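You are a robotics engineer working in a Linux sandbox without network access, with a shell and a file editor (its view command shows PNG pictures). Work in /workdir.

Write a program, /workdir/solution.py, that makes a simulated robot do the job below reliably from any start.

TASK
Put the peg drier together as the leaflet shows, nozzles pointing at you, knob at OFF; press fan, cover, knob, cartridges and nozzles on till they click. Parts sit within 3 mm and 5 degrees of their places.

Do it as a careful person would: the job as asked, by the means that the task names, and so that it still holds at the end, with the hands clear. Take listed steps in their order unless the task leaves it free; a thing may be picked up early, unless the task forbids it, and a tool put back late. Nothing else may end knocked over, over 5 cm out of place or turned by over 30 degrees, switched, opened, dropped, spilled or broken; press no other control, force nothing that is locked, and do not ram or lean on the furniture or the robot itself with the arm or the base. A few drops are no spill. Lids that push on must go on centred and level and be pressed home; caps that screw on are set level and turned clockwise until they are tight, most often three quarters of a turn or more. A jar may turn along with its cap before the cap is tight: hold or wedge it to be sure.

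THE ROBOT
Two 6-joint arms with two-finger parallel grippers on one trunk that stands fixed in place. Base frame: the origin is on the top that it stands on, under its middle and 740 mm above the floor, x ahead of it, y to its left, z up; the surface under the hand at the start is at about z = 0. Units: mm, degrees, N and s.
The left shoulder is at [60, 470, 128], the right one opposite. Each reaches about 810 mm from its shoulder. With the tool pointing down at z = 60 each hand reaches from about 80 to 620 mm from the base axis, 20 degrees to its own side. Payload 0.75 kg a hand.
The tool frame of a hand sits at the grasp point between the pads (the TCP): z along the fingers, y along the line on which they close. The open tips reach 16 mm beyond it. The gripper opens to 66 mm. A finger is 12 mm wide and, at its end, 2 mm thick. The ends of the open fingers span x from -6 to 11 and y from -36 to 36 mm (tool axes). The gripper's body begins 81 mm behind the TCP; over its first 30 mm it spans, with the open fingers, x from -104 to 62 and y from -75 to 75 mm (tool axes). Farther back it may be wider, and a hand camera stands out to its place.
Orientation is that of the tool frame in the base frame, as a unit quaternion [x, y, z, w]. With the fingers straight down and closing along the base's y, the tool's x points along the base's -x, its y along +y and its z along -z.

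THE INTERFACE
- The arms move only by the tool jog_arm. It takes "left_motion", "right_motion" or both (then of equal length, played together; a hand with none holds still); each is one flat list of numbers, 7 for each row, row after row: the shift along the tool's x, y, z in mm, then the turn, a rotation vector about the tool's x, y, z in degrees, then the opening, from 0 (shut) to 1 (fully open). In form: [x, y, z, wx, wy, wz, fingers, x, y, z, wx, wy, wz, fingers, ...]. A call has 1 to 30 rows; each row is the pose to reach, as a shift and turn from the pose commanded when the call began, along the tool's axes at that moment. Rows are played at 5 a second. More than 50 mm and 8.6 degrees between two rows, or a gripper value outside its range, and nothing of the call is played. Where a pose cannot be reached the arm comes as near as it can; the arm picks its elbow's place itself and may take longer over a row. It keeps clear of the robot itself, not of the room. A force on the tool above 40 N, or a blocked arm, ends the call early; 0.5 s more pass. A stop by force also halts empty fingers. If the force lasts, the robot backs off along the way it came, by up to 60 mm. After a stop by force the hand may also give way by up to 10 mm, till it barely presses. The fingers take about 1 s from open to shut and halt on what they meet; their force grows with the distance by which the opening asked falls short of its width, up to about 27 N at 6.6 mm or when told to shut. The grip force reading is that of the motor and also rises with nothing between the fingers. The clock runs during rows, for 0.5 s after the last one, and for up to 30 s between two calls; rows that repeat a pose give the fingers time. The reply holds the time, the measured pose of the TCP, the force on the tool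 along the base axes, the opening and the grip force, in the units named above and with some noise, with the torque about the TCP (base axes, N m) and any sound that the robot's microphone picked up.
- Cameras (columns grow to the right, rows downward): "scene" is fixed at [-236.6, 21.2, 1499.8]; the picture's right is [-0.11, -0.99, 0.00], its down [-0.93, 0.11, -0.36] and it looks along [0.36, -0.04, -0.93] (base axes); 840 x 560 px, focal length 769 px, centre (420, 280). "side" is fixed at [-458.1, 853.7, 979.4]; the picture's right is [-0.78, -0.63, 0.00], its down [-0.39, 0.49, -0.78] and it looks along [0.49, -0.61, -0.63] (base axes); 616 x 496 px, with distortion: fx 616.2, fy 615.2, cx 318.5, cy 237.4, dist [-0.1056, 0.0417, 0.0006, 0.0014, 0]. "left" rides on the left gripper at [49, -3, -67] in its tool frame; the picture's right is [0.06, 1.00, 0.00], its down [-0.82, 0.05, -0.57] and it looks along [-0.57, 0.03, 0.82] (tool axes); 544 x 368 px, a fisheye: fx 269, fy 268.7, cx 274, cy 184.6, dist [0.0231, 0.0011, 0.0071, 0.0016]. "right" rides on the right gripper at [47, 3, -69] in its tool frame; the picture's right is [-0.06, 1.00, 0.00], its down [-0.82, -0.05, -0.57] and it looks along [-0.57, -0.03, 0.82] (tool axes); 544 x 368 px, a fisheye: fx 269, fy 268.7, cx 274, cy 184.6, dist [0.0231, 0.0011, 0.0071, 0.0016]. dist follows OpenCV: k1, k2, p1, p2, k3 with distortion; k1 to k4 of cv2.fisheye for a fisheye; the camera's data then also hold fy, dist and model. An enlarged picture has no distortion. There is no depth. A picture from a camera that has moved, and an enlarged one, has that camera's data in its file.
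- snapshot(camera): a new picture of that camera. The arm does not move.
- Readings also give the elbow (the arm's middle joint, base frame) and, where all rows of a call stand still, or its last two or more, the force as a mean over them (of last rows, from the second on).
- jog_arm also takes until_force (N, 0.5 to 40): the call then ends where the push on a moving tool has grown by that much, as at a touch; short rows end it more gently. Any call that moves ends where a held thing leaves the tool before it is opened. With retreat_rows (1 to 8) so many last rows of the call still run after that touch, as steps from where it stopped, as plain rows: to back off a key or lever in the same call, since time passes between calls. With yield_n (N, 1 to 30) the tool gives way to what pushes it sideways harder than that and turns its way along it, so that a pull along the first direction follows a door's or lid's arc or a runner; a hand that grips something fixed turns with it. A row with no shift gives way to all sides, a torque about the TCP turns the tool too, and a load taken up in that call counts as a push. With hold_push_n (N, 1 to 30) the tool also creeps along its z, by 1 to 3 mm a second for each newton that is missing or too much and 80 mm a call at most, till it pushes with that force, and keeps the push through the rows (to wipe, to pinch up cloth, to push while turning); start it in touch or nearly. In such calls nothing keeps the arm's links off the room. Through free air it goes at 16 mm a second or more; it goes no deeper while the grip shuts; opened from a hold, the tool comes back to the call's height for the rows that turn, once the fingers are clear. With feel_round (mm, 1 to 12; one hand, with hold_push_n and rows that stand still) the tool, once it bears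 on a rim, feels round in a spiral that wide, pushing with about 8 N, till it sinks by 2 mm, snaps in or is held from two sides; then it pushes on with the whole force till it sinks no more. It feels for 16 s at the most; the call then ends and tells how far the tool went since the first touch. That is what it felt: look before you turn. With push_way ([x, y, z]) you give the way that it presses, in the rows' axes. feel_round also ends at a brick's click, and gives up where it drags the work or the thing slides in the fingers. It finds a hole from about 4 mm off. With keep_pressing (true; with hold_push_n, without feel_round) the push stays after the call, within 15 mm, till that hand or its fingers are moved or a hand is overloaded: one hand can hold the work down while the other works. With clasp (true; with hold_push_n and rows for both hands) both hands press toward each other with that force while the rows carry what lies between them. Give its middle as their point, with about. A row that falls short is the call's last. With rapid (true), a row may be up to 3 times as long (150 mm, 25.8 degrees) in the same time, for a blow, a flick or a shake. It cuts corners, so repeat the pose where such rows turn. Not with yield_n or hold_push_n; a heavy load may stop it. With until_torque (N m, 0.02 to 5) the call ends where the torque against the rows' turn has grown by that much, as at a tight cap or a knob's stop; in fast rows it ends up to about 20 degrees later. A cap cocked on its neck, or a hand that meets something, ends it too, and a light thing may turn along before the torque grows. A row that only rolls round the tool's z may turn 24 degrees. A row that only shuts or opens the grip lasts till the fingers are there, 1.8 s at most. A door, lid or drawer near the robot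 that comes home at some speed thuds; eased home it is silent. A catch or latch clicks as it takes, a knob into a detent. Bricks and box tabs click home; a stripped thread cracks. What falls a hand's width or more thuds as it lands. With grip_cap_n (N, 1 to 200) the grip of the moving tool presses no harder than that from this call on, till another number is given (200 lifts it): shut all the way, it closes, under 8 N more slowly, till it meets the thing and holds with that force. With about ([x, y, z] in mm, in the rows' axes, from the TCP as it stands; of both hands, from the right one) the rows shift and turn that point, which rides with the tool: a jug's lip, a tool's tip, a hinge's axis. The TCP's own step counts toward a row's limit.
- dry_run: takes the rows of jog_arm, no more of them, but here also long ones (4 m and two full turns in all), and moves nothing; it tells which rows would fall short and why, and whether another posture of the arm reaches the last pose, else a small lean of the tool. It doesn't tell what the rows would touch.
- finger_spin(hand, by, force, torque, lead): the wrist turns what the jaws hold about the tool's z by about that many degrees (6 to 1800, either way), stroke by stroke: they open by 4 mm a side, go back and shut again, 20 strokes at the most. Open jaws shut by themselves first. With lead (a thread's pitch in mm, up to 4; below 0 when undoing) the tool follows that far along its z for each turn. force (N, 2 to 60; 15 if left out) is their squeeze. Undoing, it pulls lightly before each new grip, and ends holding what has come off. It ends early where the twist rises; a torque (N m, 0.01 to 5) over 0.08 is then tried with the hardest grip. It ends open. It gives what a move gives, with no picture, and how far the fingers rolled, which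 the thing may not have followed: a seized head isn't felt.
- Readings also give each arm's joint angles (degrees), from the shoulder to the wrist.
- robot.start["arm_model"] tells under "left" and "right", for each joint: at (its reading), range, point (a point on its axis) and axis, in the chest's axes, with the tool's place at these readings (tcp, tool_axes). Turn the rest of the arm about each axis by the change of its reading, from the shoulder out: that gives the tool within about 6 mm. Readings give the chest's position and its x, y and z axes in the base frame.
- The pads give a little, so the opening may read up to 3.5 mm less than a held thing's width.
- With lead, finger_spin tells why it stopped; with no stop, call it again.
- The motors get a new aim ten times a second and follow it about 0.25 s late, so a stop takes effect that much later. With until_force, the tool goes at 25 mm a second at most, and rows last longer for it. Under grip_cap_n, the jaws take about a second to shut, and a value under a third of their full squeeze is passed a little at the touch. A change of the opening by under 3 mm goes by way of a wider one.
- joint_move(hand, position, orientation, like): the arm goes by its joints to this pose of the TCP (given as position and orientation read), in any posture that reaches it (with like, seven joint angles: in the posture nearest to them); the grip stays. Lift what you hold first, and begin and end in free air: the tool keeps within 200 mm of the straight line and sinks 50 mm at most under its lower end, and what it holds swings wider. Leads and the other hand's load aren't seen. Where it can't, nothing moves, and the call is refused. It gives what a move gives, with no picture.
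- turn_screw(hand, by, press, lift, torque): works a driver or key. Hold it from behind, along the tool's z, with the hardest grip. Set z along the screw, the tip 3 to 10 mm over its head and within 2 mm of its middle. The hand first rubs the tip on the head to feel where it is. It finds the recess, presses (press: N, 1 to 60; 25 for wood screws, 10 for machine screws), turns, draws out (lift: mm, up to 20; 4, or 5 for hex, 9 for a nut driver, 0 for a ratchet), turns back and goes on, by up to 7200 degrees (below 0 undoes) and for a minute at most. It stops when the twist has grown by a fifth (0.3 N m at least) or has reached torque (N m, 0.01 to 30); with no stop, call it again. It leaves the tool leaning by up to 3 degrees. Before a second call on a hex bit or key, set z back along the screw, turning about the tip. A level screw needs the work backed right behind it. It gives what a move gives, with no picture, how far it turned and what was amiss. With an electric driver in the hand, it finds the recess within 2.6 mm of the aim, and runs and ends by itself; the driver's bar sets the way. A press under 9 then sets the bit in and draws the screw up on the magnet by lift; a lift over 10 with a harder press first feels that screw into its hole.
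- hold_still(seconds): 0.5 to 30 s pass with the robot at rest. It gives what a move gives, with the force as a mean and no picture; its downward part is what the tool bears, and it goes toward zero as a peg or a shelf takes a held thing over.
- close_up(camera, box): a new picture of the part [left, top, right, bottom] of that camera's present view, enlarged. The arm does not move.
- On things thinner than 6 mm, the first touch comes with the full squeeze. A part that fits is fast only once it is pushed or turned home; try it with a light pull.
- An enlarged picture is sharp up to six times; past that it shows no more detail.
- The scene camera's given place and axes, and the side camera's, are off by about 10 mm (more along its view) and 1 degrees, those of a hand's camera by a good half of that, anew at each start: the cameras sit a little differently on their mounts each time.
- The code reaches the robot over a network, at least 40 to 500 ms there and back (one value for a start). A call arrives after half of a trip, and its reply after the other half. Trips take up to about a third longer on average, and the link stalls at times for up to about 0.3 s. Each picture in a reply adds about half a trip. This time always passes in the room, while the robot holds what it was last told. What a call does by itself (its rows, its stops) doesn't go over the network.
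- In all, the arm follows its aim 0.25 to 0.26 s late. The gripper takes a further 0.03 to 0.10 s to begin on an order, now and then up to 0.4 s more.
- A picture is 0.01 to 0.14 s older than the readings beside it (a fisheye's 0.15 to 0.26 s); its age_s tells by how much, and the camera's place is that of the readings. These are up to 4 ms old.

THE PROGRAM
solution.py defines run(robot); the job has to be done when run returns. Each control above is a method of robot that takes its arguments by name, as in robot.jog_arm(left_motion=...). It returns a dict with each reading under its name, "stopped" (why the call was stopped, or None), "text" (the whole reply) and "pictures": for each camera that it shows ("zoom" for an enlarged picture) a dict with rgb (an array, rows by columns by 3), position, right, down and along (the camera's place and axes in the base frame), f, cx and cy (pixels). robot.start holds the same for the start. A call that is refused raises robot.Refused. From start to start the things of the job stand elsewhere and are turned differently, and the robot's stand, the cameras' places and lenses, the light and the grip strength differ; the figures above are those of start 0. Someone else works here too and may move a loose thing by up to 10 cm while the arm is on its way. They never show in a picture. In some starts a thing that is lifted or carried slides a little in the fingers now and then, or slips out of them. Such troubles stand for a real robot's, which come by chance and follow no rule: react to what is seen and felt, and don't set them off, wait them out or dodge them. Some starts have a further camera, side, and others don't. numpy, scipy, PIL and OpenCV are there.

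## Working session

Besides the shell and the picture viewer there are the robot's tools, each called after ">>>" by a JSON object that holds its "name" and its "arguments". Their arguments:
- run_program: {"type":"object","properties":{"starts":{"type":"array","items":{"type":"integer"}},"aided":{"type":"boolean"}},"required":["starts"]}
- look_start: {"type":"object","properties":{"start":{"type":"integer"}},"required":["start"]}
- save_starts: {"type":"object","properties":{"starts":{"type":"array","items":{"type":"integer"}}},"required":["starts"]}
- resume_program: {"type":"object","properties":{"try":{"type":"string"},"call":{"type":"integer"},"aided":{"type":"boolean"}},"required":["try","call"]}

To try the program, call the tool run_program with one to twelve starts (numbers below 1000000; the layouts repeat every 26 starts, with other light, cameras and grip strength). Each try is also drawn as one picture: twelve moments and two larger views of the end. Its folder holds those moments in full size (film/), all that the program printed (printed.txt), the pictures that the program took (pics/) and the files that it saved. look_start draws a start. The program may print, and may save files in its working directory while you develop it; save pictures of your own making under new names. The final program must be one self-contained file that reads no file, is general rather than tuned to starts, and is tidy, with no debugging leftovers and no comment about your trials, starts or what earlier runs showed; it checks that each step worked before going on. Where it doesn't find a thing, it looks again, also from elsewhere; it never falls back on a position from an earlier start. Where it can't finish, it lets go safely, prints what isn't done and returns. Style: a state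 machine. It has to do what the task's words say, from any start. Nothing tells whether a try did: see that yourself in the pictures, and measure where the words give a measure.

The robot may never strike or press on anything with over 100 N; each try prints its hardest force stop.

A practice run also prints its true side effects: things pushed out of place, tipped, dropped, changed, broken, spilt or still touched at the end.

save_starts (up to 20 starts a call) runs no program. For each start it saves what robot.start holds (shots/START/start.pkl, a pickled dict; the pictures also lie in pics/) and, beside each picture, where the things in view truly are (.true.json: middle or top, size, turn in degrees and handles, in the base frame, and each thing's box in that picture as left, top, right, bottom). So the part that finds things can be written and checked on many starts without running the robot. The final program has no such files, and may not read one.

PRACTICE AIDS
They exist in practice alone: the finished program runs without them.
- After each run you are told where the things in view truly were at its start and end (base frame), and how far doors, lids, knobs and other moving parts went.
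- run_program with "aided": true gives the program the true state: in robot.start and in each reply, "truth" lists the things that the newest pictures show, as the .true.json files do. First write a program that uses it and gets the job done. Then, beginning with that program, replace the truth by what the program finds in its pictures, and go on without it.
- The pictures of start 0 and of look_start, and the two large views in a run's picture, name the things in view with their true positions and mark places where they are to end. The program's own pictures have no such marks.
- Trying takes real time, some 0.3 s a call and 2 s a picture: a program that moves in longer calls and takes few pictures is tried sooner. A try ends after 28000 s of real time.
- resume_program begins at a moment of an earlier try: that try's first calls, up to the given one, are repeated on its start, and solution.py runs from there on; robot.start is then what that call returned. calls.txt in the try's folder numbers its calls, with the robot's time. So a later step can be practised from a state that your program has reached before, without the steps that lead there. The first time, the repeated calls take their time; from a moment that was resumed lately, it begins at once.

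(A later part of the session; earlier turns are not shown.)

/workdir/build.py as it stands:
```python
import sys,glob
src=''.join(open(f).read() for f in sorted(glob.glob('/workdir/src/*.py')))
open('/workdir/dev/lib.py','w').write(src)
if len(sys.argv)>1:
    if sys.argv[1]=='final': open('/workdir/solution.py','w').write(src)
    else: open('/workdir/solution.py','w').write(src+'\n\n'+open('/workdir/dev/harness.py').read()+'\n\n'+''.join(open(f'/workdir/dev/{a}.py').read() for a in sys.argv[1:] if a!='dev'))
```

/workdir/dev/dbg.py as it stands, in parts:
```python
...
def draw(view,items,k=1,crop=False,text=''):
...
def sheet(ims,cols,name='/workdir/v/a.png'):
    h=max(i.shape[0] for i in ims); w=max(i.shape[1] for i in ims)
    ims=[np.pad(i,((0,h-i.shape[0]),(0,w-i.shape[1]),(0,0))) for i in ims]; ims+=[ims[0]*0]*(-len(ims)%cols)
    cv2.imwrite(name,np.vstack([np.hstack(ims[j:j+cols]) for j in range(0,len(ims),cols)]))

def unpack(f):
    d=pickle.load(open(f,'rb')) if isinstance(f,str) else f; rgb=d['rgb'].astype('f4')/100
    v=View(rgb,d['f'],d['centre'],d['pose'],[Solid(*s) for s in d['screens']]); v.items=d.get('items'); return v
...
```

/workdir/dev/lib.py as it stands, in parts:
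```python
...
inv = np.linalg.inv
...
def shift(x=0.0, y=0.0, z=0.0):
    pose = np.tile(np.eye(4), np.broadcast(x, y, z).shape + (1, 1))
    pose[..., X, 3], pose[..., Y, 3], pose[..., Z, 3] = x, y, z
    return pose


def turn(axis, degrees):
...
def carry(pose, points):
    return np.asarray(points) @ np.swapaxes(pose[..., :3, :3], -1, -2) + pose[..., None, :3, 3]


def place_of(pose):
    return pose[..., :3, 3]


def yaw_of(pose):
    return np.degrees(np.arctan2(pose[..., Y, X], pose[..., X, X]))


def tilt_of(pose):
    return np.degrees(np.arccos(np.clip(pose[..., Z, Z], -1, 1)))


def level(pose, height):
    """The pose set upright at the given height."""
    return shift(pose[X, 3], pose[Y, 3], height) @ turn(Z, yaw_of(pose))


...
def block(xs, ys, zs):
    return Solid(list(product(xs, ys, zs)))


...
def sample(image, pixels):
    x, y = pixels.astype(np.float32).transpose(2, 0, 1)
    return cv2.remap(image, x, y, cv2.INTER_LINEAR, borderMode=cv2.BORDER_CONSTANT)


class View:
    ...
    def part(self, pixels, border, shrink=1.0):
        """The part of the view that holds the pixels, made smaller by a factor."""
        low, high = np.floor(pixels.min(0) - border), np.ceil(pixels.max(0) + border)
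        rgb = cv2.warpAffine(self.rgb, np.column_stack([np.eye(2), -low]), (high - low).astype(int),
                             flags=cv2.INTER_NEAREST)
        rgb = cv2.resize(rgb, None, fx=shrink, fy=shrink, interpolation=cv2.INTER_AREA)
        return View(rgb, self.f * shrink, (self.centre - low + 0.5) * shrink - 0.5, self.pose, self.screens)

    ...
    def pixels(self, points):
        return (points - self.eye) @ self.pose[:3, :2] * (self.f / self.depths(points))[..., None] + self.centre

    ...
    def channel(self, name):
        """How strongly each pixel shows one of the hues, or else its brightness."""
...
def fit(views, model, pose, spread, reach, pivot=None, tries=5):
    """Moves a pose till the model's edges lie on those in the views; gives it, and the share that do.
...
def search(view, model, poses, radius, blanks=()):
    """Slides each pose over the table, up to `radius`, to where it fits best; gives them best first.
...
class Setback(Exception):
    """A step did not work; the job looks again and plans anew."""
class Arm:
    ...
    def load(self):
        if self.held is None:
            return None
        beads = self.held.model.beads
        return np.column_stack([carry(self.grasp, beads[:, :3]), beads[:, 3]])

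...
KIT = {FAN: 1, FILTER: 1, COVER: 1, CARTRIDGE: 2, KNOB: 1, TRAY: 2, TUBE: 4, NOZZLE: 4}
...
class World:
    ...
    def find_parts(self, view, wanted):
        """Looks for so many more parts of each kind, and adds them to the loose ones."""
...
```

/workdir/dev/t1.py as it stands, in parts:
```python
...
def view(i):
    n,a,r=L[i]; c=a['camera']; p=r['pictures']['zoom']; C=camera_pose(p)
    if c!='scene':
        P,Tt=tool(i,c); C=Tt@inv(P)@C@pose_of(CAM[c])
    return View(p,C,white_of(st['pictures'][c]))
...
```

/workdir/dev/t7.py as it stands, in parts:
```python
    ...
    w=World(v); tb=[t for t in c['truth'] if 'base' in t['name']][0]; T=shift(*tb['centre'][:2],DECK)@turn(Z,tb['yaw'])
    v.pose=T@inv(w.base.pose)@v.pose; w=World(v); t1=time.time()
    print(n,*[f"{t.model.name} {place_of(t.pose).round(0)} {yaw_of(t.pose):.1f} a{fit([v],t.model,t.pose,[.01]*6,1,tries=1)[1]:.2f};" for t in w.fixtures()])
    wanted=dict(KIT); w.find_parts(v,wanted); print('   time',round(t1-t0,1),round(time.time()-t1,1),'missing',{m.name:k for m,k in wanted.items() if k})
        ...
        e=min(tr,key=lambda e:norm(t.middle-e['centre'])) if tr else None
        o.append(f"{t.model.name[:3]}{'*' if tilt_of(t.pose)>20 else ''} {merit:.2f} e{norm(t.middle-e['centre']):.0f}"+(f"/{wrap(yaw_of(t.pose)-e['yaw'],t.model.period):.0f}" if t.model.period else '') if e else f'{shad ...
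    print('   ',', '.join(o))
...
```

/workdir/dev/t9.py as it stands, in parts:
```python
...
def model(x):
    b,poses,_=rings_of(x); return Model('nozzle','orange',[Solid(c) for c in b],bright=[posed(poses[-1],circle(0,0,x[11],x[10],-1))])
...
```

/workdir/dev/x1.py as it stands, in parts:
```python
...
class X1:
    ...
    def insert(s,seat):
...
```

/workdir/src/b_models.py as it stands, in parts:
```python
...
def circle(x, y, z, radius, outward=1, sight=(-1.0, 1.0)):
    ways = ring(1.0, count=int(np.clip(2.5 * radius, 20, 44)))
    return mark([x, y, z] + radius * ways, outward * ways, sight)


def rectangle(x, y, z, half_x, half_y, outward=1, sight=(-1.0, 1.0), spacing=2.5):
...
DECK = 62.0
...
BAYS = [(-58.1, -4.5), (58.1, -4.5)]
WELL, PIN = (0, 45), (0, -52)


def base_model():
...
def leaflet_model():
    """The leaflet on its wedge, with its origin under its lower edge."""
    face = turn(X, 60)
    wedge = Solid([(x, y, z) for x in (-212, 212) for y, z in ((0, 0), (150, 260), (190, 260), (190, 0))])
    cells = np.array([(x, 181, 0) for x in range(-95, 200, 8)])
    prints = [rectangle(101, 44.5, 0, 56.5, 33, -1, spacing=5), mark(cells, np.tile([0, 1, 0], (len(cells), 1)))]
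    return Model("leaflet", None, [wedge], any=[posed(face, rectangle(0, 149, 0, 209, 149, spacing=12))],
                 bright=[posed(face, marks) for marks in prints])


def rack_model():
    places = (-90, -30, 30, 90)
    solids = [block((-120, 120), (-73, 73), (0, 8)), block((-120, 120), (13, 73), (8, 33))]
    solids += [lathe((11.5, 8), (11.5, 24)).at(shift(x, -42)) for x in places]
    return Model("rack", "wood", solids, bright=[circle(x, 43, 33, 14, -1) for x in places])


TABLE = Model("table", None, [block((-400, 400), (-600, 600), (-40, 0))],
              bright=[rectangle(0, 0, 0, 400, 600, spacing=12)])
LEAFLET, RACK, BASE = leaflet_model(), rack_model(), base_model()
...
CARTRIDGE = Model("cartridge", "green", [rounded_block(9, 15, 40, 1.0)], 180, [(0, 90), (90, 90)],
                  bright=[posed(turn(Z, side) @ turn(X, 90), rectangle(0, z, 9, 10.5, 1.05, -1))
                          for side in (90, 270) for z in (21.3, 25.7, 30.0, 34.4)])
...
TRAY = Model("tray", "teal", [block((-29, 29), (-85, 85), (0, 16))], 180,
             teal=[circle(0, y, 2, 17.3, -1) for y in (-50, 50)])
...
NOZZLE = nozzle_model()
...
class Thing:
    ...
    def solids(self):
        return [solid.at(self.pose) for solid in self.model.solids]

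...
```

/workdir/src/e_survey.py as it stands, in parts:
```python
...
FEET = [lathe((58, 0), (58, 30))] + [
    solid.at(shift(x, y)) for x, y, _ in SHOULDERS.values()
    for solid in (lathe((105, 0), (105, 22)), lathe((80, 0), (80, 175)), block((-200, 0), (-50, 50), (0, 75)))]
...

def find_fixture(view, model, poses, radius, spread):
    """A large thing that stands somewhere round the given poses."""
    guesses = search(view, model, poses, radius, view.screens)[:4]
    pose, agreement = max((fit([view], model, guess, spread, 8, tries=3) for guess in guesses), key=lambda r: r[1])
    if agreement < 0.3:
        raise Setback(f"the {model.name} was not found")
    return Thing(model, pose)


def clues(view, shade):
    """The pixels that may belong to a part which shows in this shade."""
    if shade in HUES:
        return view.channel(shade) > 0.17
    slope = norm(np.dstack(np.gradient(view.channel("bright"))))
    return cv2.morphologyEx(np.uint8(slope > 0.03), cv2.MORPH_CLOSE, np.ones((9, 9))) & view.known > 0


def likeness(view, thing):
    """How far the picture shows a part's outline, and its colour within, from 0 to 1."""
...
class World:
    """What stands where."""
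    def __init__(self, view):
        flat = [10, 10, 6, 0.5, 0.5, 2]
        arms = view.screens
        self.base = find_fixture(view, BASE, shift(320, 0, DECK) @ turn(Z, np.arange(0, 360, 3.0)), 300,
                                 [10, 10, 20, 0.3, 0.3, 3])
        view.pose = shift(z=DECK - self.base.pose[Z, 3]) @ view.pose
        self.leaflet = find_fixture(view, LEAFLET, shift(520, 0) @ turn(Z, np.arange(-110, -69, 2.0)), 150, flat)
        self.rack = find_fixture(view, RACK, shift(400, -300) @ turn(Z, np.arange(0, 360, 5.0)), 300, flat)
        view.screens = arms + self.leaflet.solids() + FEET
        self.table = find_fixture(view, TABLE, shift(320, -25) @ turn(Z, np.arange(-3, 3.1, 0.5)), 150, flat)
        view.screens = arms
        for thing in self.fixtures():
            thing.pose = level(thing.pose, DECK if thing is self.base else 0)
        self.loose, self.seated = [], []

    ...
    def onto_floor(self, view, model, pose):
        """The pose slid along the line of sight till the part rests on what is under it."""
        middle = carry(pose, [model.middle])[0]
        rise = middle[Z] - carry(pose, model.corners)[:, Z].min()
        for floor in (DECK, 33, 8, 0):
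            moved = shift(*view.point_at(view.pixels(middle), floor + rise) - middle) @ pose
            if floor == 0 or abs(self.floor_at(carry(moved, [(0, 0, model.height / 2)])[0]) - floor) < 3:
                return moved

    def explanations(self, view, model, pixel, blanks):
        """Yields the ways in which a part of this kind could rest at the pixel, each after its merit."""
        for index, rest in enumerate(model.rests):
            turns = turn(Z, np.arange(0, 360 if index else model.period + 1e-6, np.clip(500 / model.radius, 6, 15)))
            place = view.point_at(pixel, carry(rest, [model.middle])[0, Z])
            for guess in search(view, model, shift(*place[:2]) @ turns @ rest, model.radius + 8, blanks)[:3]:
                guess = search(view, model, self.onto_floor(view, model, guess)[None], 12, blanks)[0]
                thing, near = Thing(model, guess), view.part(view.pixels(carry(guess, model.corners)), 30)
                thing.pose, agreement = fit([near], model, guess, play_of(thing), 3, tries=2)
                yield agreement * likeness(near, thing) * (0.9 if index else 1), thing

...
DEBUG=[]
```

View /workdir/v/a.png

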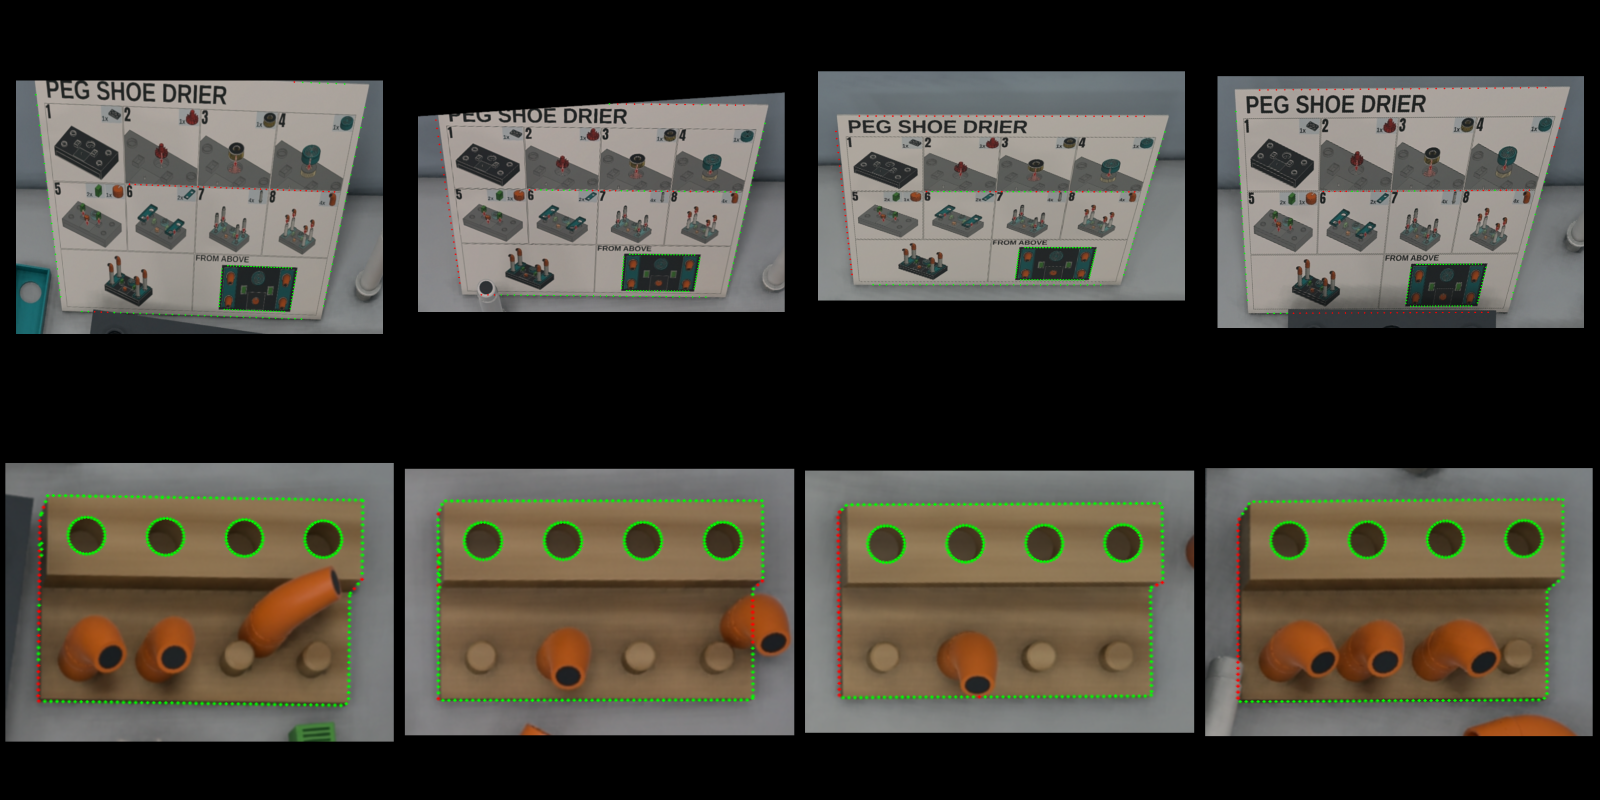

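```bash
cd /workdir && export OMP_NUM_THREADS=1 && python - <<'E'
s=open('/workdir/src/b_models.py').read()
s=s.replace("face = turn(X, 60)","face = shift(z=1) @ turn(X, 60)").replace("(150, 260), (190, 260)","(152, 265), (190, 265)").replace("(x, 181, 0)","(x, 184.5, 0)").replace("rectangle(101, 44.5, 0, 56.5, 33,","rectangle(101, 45.5, 0, 57.5, 34.3,").replace("rectangle(0, 149, 0, 209, 149,","rectangle(0, 152, 0, 211.5, 152,")
s=s.replace("block((-120, 120), (-73, 73), (0, 8)), block((-120, 120), (13, 73), (8, 33))","block((-120, 120), (-70, 73), (0, 8)), block((-120, 120), (13, 73), (8, 32))").replace("circle(x, 43, 33, 14, -1)","circle(x, 43, 32, 14, -1)").replace("shift(x, -42)","shift(x, -40)")
open('/workdir/src/b_models.py','w').write(s)
s=open('/workdir/src/e_survey.py').read()
old=s[s.index('def find_fixture'):s.index('def clues')]
s=s.replace(old,'''def find_fixture(view, model, place, yaws, radius):
    """A large thing that stands within a radius of the place, turned by one of the angles."""
    coarse = view.part(np.array([(0, 0), view.size]), 0, 1 / 3)
    guesses = search(view, model, shift(*place) @ turn(Z, yaws), radius, view.screens)[:4]
    fits = [fit([coarse], model, guess, [10, 10, 0.3, 0.2, 0.2, 2], 8, tries=2) for guess in guesses]
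    pose, agreement = max(fits, key=lambda entry: entry[1])
    DEBUG.append((model.name, (0, 0), 0, agreement, None))
    if agreement < 0.4:
        raise Setback(f"the {model.name} was not found")
    return Thing(model, level(pose, place[Z]))


''')
old=s[s.index('        flat = [10'):s.index('        self.loose, self.seated = [], []')]
s=s.replace(old,'''        arms = view.screens
        self.base = find_fixture(view, BASE, (320, 0, DECK), np.arange(0, 360, 3.0), 300)
        seen = fit([view], BASE, self.base.pose, [10, 10, 20, 0.3, 0.3, 3], 4)[0]
        self.base.pose, view.pose = level(seen, DECK), shift(z=DECK - seen[Z, 3]) @ view.pose
        self.leaflet = find_fixture(view, LEAFLET, (520, 0, 0), np.arange(-120, -59, 2.0), 200)
        self.rack = find_fixture(view, RACK, (400, -300, 0), np.arange(0, 360, 4.0), 300)
        view.screens = arms + self.leaflet.solids() + FEET
        self.table = find_fixture(view, TABLE, (320, -25, 0), np.arange(-3, 3.1, 0.5), 150)
        view.screens = arms
''')
s=s.replace("for floor in (DECK, 33, 8, 0)","for floor in (DECK, 32, 8, 0)")
open('/workdir/src/e_survey.py','w').write(s)
s=open('/workdir/dev/t7.py').read()
s=s.replace("w=World(v); t1","lib.DEBUG.clear(); w=World(v); t1").replace(" a{fit([v],t.model,t.pose,[.01]*6,1,tries=1)[1]:.2f}","").replace("else f'{shade}-'","else f'{shade[:3]} {merit:.2f}'")
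open('/workdir/dev/t7.py','w').write(s)
E
python build.py && (python dev/t7.py 2 5 35 10 11 14 > /tmp/a.txt 2>&1 & python dev/t7.py 16 17 18 23 24 25 > /tmp/b.txt 2>&1; wait; cat /tmp/a.txt /tmp/b.txt | grep -v "table \[")
```

```text
   time 7.3 10.8 missing {}
    bas 0.98, lea 1.00, rac 0.90, tab 0.77, tra 0.99 e4/0, tra 1.00 e2/-0, cov 0.95 e2, car* 0.90 e4/84, car 0.93 e1/0, fan 0.93 e3, noz 0.84 e2/-2, noz 0.96 e1/2, noz 0.93 e1/2, noz 0.84 e201/-122, kno 0.87 e2/-5, tub 0.71 e3, tub 0.74 e3, fil 0.84 e5, tub 0.82 e3, tub* 0.81 e1
   time 7.0 13.9 missing {}
    bas 0.81, lea 0.86, rac 0.94, tab 0.56, tra 0.88 e2/-0, tra 1.00 e3/-1, cov 0.96 e3, car 0.92 e0/0, car 0.94 e1/-2, fan 0.92 e4, noz 0.99 e143/15, noz 0.95 e2/-0, noz* 0.72 e2/-1, kno 0.70 e1/-1, noz 0.80 e3/1, tub 0.72 e3, tub* 0.73 e2, tub 0.89 e1, tub 0.84 e3, fil 0.94 e2
Traceback (most recent call last):
  File "/workdir/dev/t7.py", line 9, in <module>
    v.pose=T@inv(w.base.pose)@v.pose; lib.DEBUG.clear(); w=World(v); t1=time.time()
                                                           ~~~~~^^^
  File "/workdir/dev/lib.py", line 951, in __init__
    self.leaflet = find_fixture(view, LEAFLET, (520, 0, 0), np.arange(-120, -59, 2.0), 200)
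                   ~~~~~~~~~~~~^^^^^^^^^^^^^^^^^^^^^^^^^^^^^^^^^^^^^^^^^^^^^^^^^^^^^^^^^^^^
  File "/workdir/dev/lib.py", line 910, in find_fixture
    raise Setback(f"the {model.name} was not found")
lib.Setback: the leaflet was not found
   time 7.0 12.0 missing {}
    bas 0.97, lea 0.78, rac 0.95, tab 0.94, tra 0.99 e4/-0, tra 0.90 e5/-0, cov 0.98 e5, car 0.74 e5/-2, car 0.73 e5/-1, fan 0.94 e1, noz 0.88 e89/-178, noz 0.78 e3/-0, noz 0.87 e3/-1, noz 0.85 e2/-1, kno 0.91 e2/5, tub 0.82 e4, tub 0.80 e1, tub 0.91 e5, tub 0.91 e2, fil 0.86 e3
   time 7.1 11.0 missing {}
    bas 0.99, lea 1.00, rac 0.94, tab 0.88, tra 1.00 e3/-0, tra 1.00 e2/-0, cov 0.91 e2, car 0.96 e1/-1, car 1.00 e1/1, fan 0.99 e3, noz 0.89 e1/0, noz 0.96 e1/1, noz 0.89 e60/168, noz* 0.87 e1/6, kno 0.85 e0/-2, tub 0.87 e3, tub 0.78 e1, tub 0.78 e1, tub 0.79 e1, fil 0.92 e2
   time 8.6 11.8 missing {}
    bas 0.97, lea 0.98, rac 0.97, tab 0.88, tra 0.91 e2/-0, cov 0.94 e2, tra 1.00 e1/-0, car 0.88 e7/0, car 0.96 e2/-0, fan 0.92 e2, noz 0.89 e5/-1, noz* 0.74 e196/134, noz 0.80 e5/0, noz* 0.77 e2/4, kno 0.78 e4/-6, tub 0.72 e5, tub 0.74 e5, fil 0.88 e2, tub* 0.52 e34, tub 0.65 e2
   time 7.0 11.5 missing {}
    bas 0.91, lea 1.00, rac 0.93, tab 0.72, tra 0.78 e2/1, tra 0.98 e5/0, cov 0.96 e2, car 0.97 e2/0, car 1.00 e3/0, fan 0.94 e2, noz 0.96 e2/3, noz 0.92 e2/4, noz 0.94 e55/-15, kno* 0.67 e164/50, noz* 0.61 e2/16, tub 0.76 e3, tub 0.74 e2, tub* 0.53 e7, tub 0.82 e3, fil 0.96 e3
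Traceback (most recent call last):
  File "/workdir/dev/t7.py", line 9, in <module>
    v.pose=T@inv(w.base.pose)@v.pose; lib.DEBUG.clear(); w=World(v); t1=time.time()
                                                           ~~~~~^^^
  File "/workdir/dev/lib.py", line 951, in __init__
    self.leaflet = find_fixture(view, LEAFLET, (520, 0, 0), np.arange(-120, -59, 2.0), 200)
                   ~~~~~~~~~~~~^^^^^^^^^^^^^^^^^^^^^^^^^^^^^^^^^^^^^^^^^^^^^^^^^^^^^^^^^^^^
  File "/workdir/dev/lib.py", line 910, in find_fixture
    raise Setback(f"the {model.name} was not found")
lib.Setback: the leaflet was not found
```

```bash
cd /workdir && export OMP_NUM_THREADS=1 && python - <<'E'
import sys; sys.path.insert(0,'dev')
from dbg import *
ims=[]
for n in (35,24):
    v=unpack(f'/workdir/runs/016_start{n}/fits/016_scene1.pkl'); c=pickle.load(open(f'/workdir/runs/016_start{n}/cal.pkl','rb'))
    tb=[t for t in c['truth'] if 'base' in t['name']][0]; T=shift(*tb['centre'][:2],DECK)@turn(Z,tb['yaw'])
    P,a=fit([v],BASE,search(v,BASE,T@turn(Z,np.arange(-3,4.)),50)[0],[10,10,20,.3,.3,3],5); v.pose=T@inv(P)@v.pose
    gs=search(v,LEAFLET,shift(520,0)@turn(Z,np.arange(-120,-59,2.)),200)
    print(n,v.eye,[(place_of(g).round(0),yaw_of(g).round(0)) for g in gs[:5]])
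v=unpack(f'/workdir/runs/016_start23/fits/016_scene1.pkl'); w=World(v); w.find_parts(v,{**dict.fromkeys(KIT,0),NOZZLE:4})
print([(t.middle,tilt_of(t.pose),yaw_of(t.pose)) for t in w.loose])
ims=[draw(v,[(NOZZLE,w.loose[-1].pose)],k=3,crop=400)]
for n in (18,17):
    v=unpack(f'/workdir/runs/016_start{n}/fits/016_scene1.pkl'); w=World(v); w.find_parts(v,{**dict.fromkeys(KIT,0),NOZZLE:4})
    for t in w.loose:
        if tilt_of(t.pose)>20: ims.append(draw(v,[(NOZZLE,t.pose)],k=3,crop=400)); print(t.pose[2,:3],tilt_of(t.pose))
sheet(ims,4)
E
```

```text
35 [ 477.01  -86.51 1523.81] [(array([510.,   7.,   0.]), np.float64(-98.0)), (array([510.,  10.,   0.]), np.float64(-100.0)), (array([507.,  12.,   0.]), np.float64(-96.0)), (array([515.,  12.,   0.]), np.float64(-102.0)), (array([502.,  10.,   0.]), np.float64(-94.0))]
24 [ 238.45  123.77 1308.59] [(array([548.,  25.,   0.]), np.float64(-90.0)), (array([548.,  27.,   0.]), np.float64(-92.0)), (array([543.,  22.,   0.]), np.float64(-88.0)), (array([550.,  27.,   0.]), np.float64(-94.0)), (array([538.,  20.,   0.]), np.float64(-86.0))]
[(array([ 331.14, -375.85,   50.45]), np.float64(0.2882895686665976), np.float64(-80.01303246970429)), (array([ 331.55, -312.35,   50.58]), np.float64(0.22034327752966318), np.float64(-102.0581606978559)), (array([ 330.6 , -431.53,   50.25]), np.float64(0.30759109630492376), np.float64(-97.73030770504086)), (array([ 209.  , -213.97,   14.74]), np.float64(93.80355480157763), np.float64(-25.309094666143007))]
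[-0.98  0.17  0.04] 87.78326248997806
[-0.98  0.2  -0.01] 90.59647017036777
[0.96 0.27 0.03] 88.33701158940717
```

View /workdir/v/a.png

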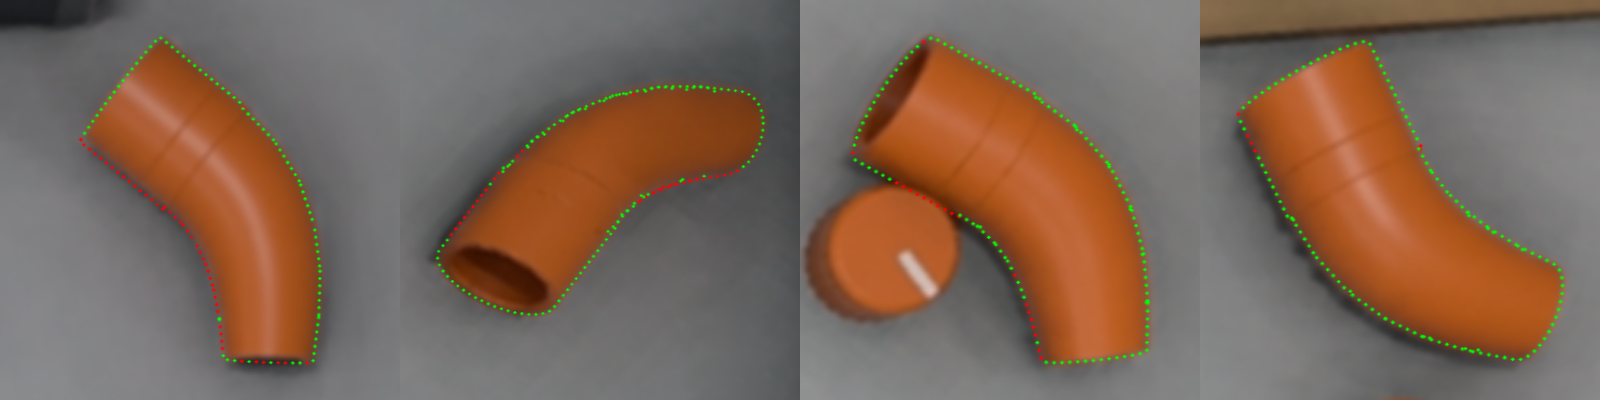

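```bash
cd /workdir && export OMP_NUM_THREADS=1 && python - <<'E'
import sys; sys.path.insert(0,'dev')
from dbg import *
ims=[]
for n in (35,24):
    v=unpack(f'/workdir/runs/016_start{n}/fits/016_scene1.pkl'); c=pickle.load(open(f'/workdir/runs/016_start{n}/cal.pkl','rb'))
    tb=[t for t in c['truth'] if 'base' in t['name']][0]; T=shift(*tb['centre'][:2],DECK)@turn(Z,tb['yaw'])
    w=World(v); print(place_of(w.base.pose),yaw_of(w.base.pose),tb)
    for g in search(v,BASE,shift(320,0,DECK)@turn(Z,np.arange(0,360,3.)),300)[:4]:
        P,a=fit([v],BASE,g,[10,10,20,.3,.3,3],4); print('  ',place_of(P),yaw_of(P),a)
E
```

```text
[ 298.49 -106.64   62.  ] 5.314907609725602 {'name': 'peg drier base', 'centre': [296.0, -106.0, 38.0], 'size': [320.0, 190.0, 76.0], 'yaw': -174.0, 'tilt': 0, 'foot_top_z': [0.0, 76.0]}
   [ 298.54 -106.64   62.23] -174.68346341565288 0.8620689655172413
   [ 298.55 -106.64   62.23] 5.316289948996557 0.8620689655172413
   [ 298.55 -106.64   62.23] -174.6818661284609 0.8551724137931035
   [ 298.58 -106.65   62.36] 5.317909224970367 0.8620689655172413
[309.73  90.92  62.  ] 179.87377443245524 {'name': 'peg drier base', 'centre': [325.0, 79.0, 38.0], 'size': [320.0, 190.0, 76.0], 'yaw': -1.0, 'tilt': 0, 'foot_top_z': [0.0, 76.0]}
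   [309.74  90.91  61.97] 179.87432731315513 1.0
   [309.74  90.91  61.97] -0.1256726868448651 1.0
   [309.74  90.91  61.98] 179.87598876144236 1.0
   [309.74  90.91  61.98] -0.12401123855762304 1.0
```

```bash
cd /workdir && export OMP_NUM_THREADS=1 && python - <<'E'
s=open('/workdir/src/b_models.py').read()
s=s.replace("WELL, PIN = (0, 45), (0, -52)\n","WELL, PIN = (0, 45), (0, -52)\nLABELS = np.array([(-30.5, -52, 0), (30.5, -52, 0), (0, -82.5, 0), (0, -21, 0)])\n")
open('/workdir/src/b_models.py','w').write(s)
s=open('/workdir/src/e_survey.py').read()
s=s.replace('''def clues(view''','''def find_base(view):
    """The base's pose as the view shows it; the white labels round the knob's pin tell its front."""
    guess = find_fixture(view, BASE, (320, 0, DECK), np.arange(0, 180, 3.0), 300).pose
    spots = np.vstack([LABELS + step for step in product(range(-6, 7, 2), range(-4, 5, 2), [0])])
    guess = max(guess @ turn(Z, np.array([0, 180])),
                key=lambda pose: sample(view.channel("bright"), view.pixels(carry(pose, spots))[None]).mean())
    return fit([view], BASE, guess, [10, 10, 20, 0.3, 0.3, 3], 4)[0]


def clues(view''')
old=s[s.index('        arms = view.screens\n        self.base'):s.index('        self.leaflet = find')]
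s=s.replace(old,'''        arms, seen = view.screens, find_base(view)
        self.base, view.pose = Thing(BASE, level(seen, DECK)), shift(z=DECK - seen[Z, 3]) @ view.pose
''')
s=s.replace('''near = Thing(model, guess), view.part(view.pixels(carry(guess, model.corners)), 30)''','''near = Thing(model, guess), view.part(view.pixels(carry(guess, model.corners)), 30, 0.75)''')
s=s.replace('''                yield agreement * likeness(near, thing) * (0.9 if index else 1), thing''','''                unusual = index > 0 and model.height < 35
                yield agreement * likeness(near, thing) * (0.6 if unusual else 0.95 if index else 1), thing''')
open('/workdir/src/e_survey.py','w').write(s)
E
python build.py && (python dev/t7.py 2 5 35 10 11 14 > /tmp/a.txt 2>&1 & python dev/t7.py 16 17 18 23 24 25 > /tmp/b.txt 2>&1; wait; cat /tmp/a.txt /tmp/b.txt | grep -v "table \[" | sed 's/ 0\./ ./g')
```

```text
   time 6.3 10.6 missing {}
    bas .88, lea 1.00, rac .90, tab .76, tra .82 e4/1, tra 1.00 e2/-0, cov .96 e1, car* .95 e3/-41, car .92 e1/0, fan .92 e3, noz .85 e2/-2, noz .95 e1/3, noz .94 e1/2, noz .86 e201/-122, kno .89 e2/-6, tub .69 e3, tub .72 e3, fil .95 e4, tub .79 e3, tub* .88 e1
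   time 6.0 10.5 missing {}
    bas .81, lea .86, rac .94, tab .56, tra .73 e2/-0, tra .99 e3/-1, cov .95 e3, car .98 e0/-0, car .95 e1/-0, fan .99 e3, noz 1.00 e143/15, noz .95 e2/-0, noz* .85 e2/-1, kno .73 e1/3, noz .87 e2/1, tub .77 e3, tub* .77 e2, tub .82 e1, tub .83 e3, fil .88 e2
   time 5.5 11.9 missing {}
    bas .83, lea .78, rac .86, tab .53, tra .49 e6/-0, tra .54 e9/0, cov .90 e3, car 1.00 e8/-1, car .72 e3/-2, fan 1.00 e7, noz .97 e4/0, noz .96 e5/-1, noz .96 e6/-0, noz* .68 e195/168, kno .68 e3/-1, tub* .32 e198, tub .74 e4, tub .89 e6, tub .86 e8, tub .77 e9, fil .73 e7
   time 6.9 10.8 missing {}
    bas .97, lea 1.00, rac .99, tab .95, tra .77 e4/0, tra .71 e2/-1, cov .97 e2, car 1.00 e2/2, car .51 e5/1, fan .93 e3, noz .89 e2/1, noz .66 e150/96, noz .84 e1/1, noz* .80 e2/11, kno .83 e2/3, tub .91 e5, tub .82 e4, tub .87 e2, fil .84 e2, tub .88 e1
   time 6.4 11.5 missing {}
    bas .69, lea .97, rac .99, tab .82, tra 1.00 e2/0, cov .91 e2, tra .85 e3/0, car .75 e5/1, car .98 e3/1, fan .93 e3, noz .94 e2/0, noz .97 e3/0, noz .92 e3/2, noz .82 e172/10, kno 1.00 e3/0, tub .75 e4, tub .81 e5, tub .71 e4, tub* .90 e5, fil .89 e3
   time 6.1 10.1 missing {}
    bas .96, lea 1.00, rac 1.00, tab .98, tra .88 e5/-0, tra .75 e2/-0, cov .97 e3, car .99 e3/1, car 1.00 e5/-0, fan .88 e2, noz .94 e5/-1, noz .83 e4/1, noz .80 e3/1, noz .86 e154/20, kno .97 e2/-5, tub .71 e5, tub .69 e6, tub .84 e3, fil .90 e2, tub .97 e3
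   time 5.9 11.2 missing {}
    bas .84, lea .78, rac .95, tab .94, tra .99 e4/-0, tra .86 e4/-0, cov .98 e4, car .73 e5/-1, car* .71 e10/-8, fan .96 e1, noz .90 e89/-178, noz .82 e3/0, noz .86 e3/-1, noz .86 e2/-1, kno .93 e2/5, tub .81 e4, tub .75 e1, tub .91 e5, tub .87 e2, fil .93 e3
   time 5.8 10.7 missing {}
    bas .99, lea 1.00, rac .94, tab .88, tra 1.00 e3/-0, tra 1.00 e2/-0, cov .91 e2, car .96 e1/-1, car 1.00 e1/1, fan 1.00 e3, noz .90 e1/0, noz .97 e1/1, noz .92 e60/168, noz* .95 e1/5, kno .86 e0/-2, tub .83 e3, tub .74 e2, tub .75 e1, tub .79 e1, fil .88 e2
   time 5.9 12.7 missing {}
    bas .97, lea .98, rac .97, tab .88, tra .85 e2/-0, cov .92 e1, tra 1.00 e1/-0, car .73 e7/0, car 1.00 e2/-0, fan 1.00 e1, noz .95 e5/-1, noz* .92 e196/128, noz .88 e5/0, noz* .87 e2/4, kno .78 e4/-6, tub .67 e5, tub .69 e5, fil .98 e2, tub* .62 e34, tub .58 e2
   time 6.3 11.1 missing {}
    bas .81, lea 1.00, rac .93, tab .72, tra .77 e2/1, tra 1.00 e5/0, cov .95 e2, car .98 e2/0, car .99 e3/1, fan 1.00 e2, noz .97 e2/3, noz .91 e1/4, noz .95 e55/-15, noz* .82 e2/17, kno .89 e3/7, tub .71 e3, tub .70 e2, tub* .55 e7, tub .81 e3, fil .95 e3
   time 6.3 10.3 missing {}
    bas .98, lea .88, rac .97, tab .67, tra .97 e2/0, tra .99 e2/1, cov .94 e2, car 1.00 e1/0, car .66 e1/1, fan 1.00 e2, noz .74 e228/133, noz .97 e1/1, noz .88 e2/0, noz* .63 e1/-8, kno .91 e2/5, tub .84 e4, tub .92 e2, tub .94 e2, tub .73 e1, fil .88 e1
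   time 6.1 9.9 missing {}
    bas .88, lea .84, rac .99, tab .84, tra .97 e3/-0, tra .99 e2/0, cov .95 e3, car .74 e2/0, car .68 e1/-0, fan .99 e2, noz .96 e3/-1, noz .91 e2/-0, noz .92 e2/-1, noz* .94 e102/87, kno .92 e1/-6, tub .74 e4, fil .91 e3, tub .64 e3, tub .86 e4, tub* .79 e1
```

```bash
cd /workdir && export OMP_NUM_THREADS=1 && python - <<'E'
import sys; sys.path.insert(0,'dev')
from dbg import *
ims=[];im2=[]
for n,m in ((35,TRAY),(16,CARTRIDGE),(25,CARTRIDGE)):
    v=unpack(f'/workdir/runs/016_start{n}/fits/016_scene1.pkl'); w=World(v); w.find_parts(v,{**dict.fromkeys(KIT,0),m:2})
    for t in w.loose:
        p=v.part(v.pixels(carry(t.pose,m.corners)),15); k=260/p.size.max()
        ims.append(draw(p,[(m,t.pose)],k=k)); im2.append(cv2.cvtColor(cv2.resize((p.channel(m.shade)*360).astype('u1'),None,fx=k,fy=k),cv2.COLOR_GRAY2BGR))
sheet(ims+im2,6)
E
```

```text
(no output)
```

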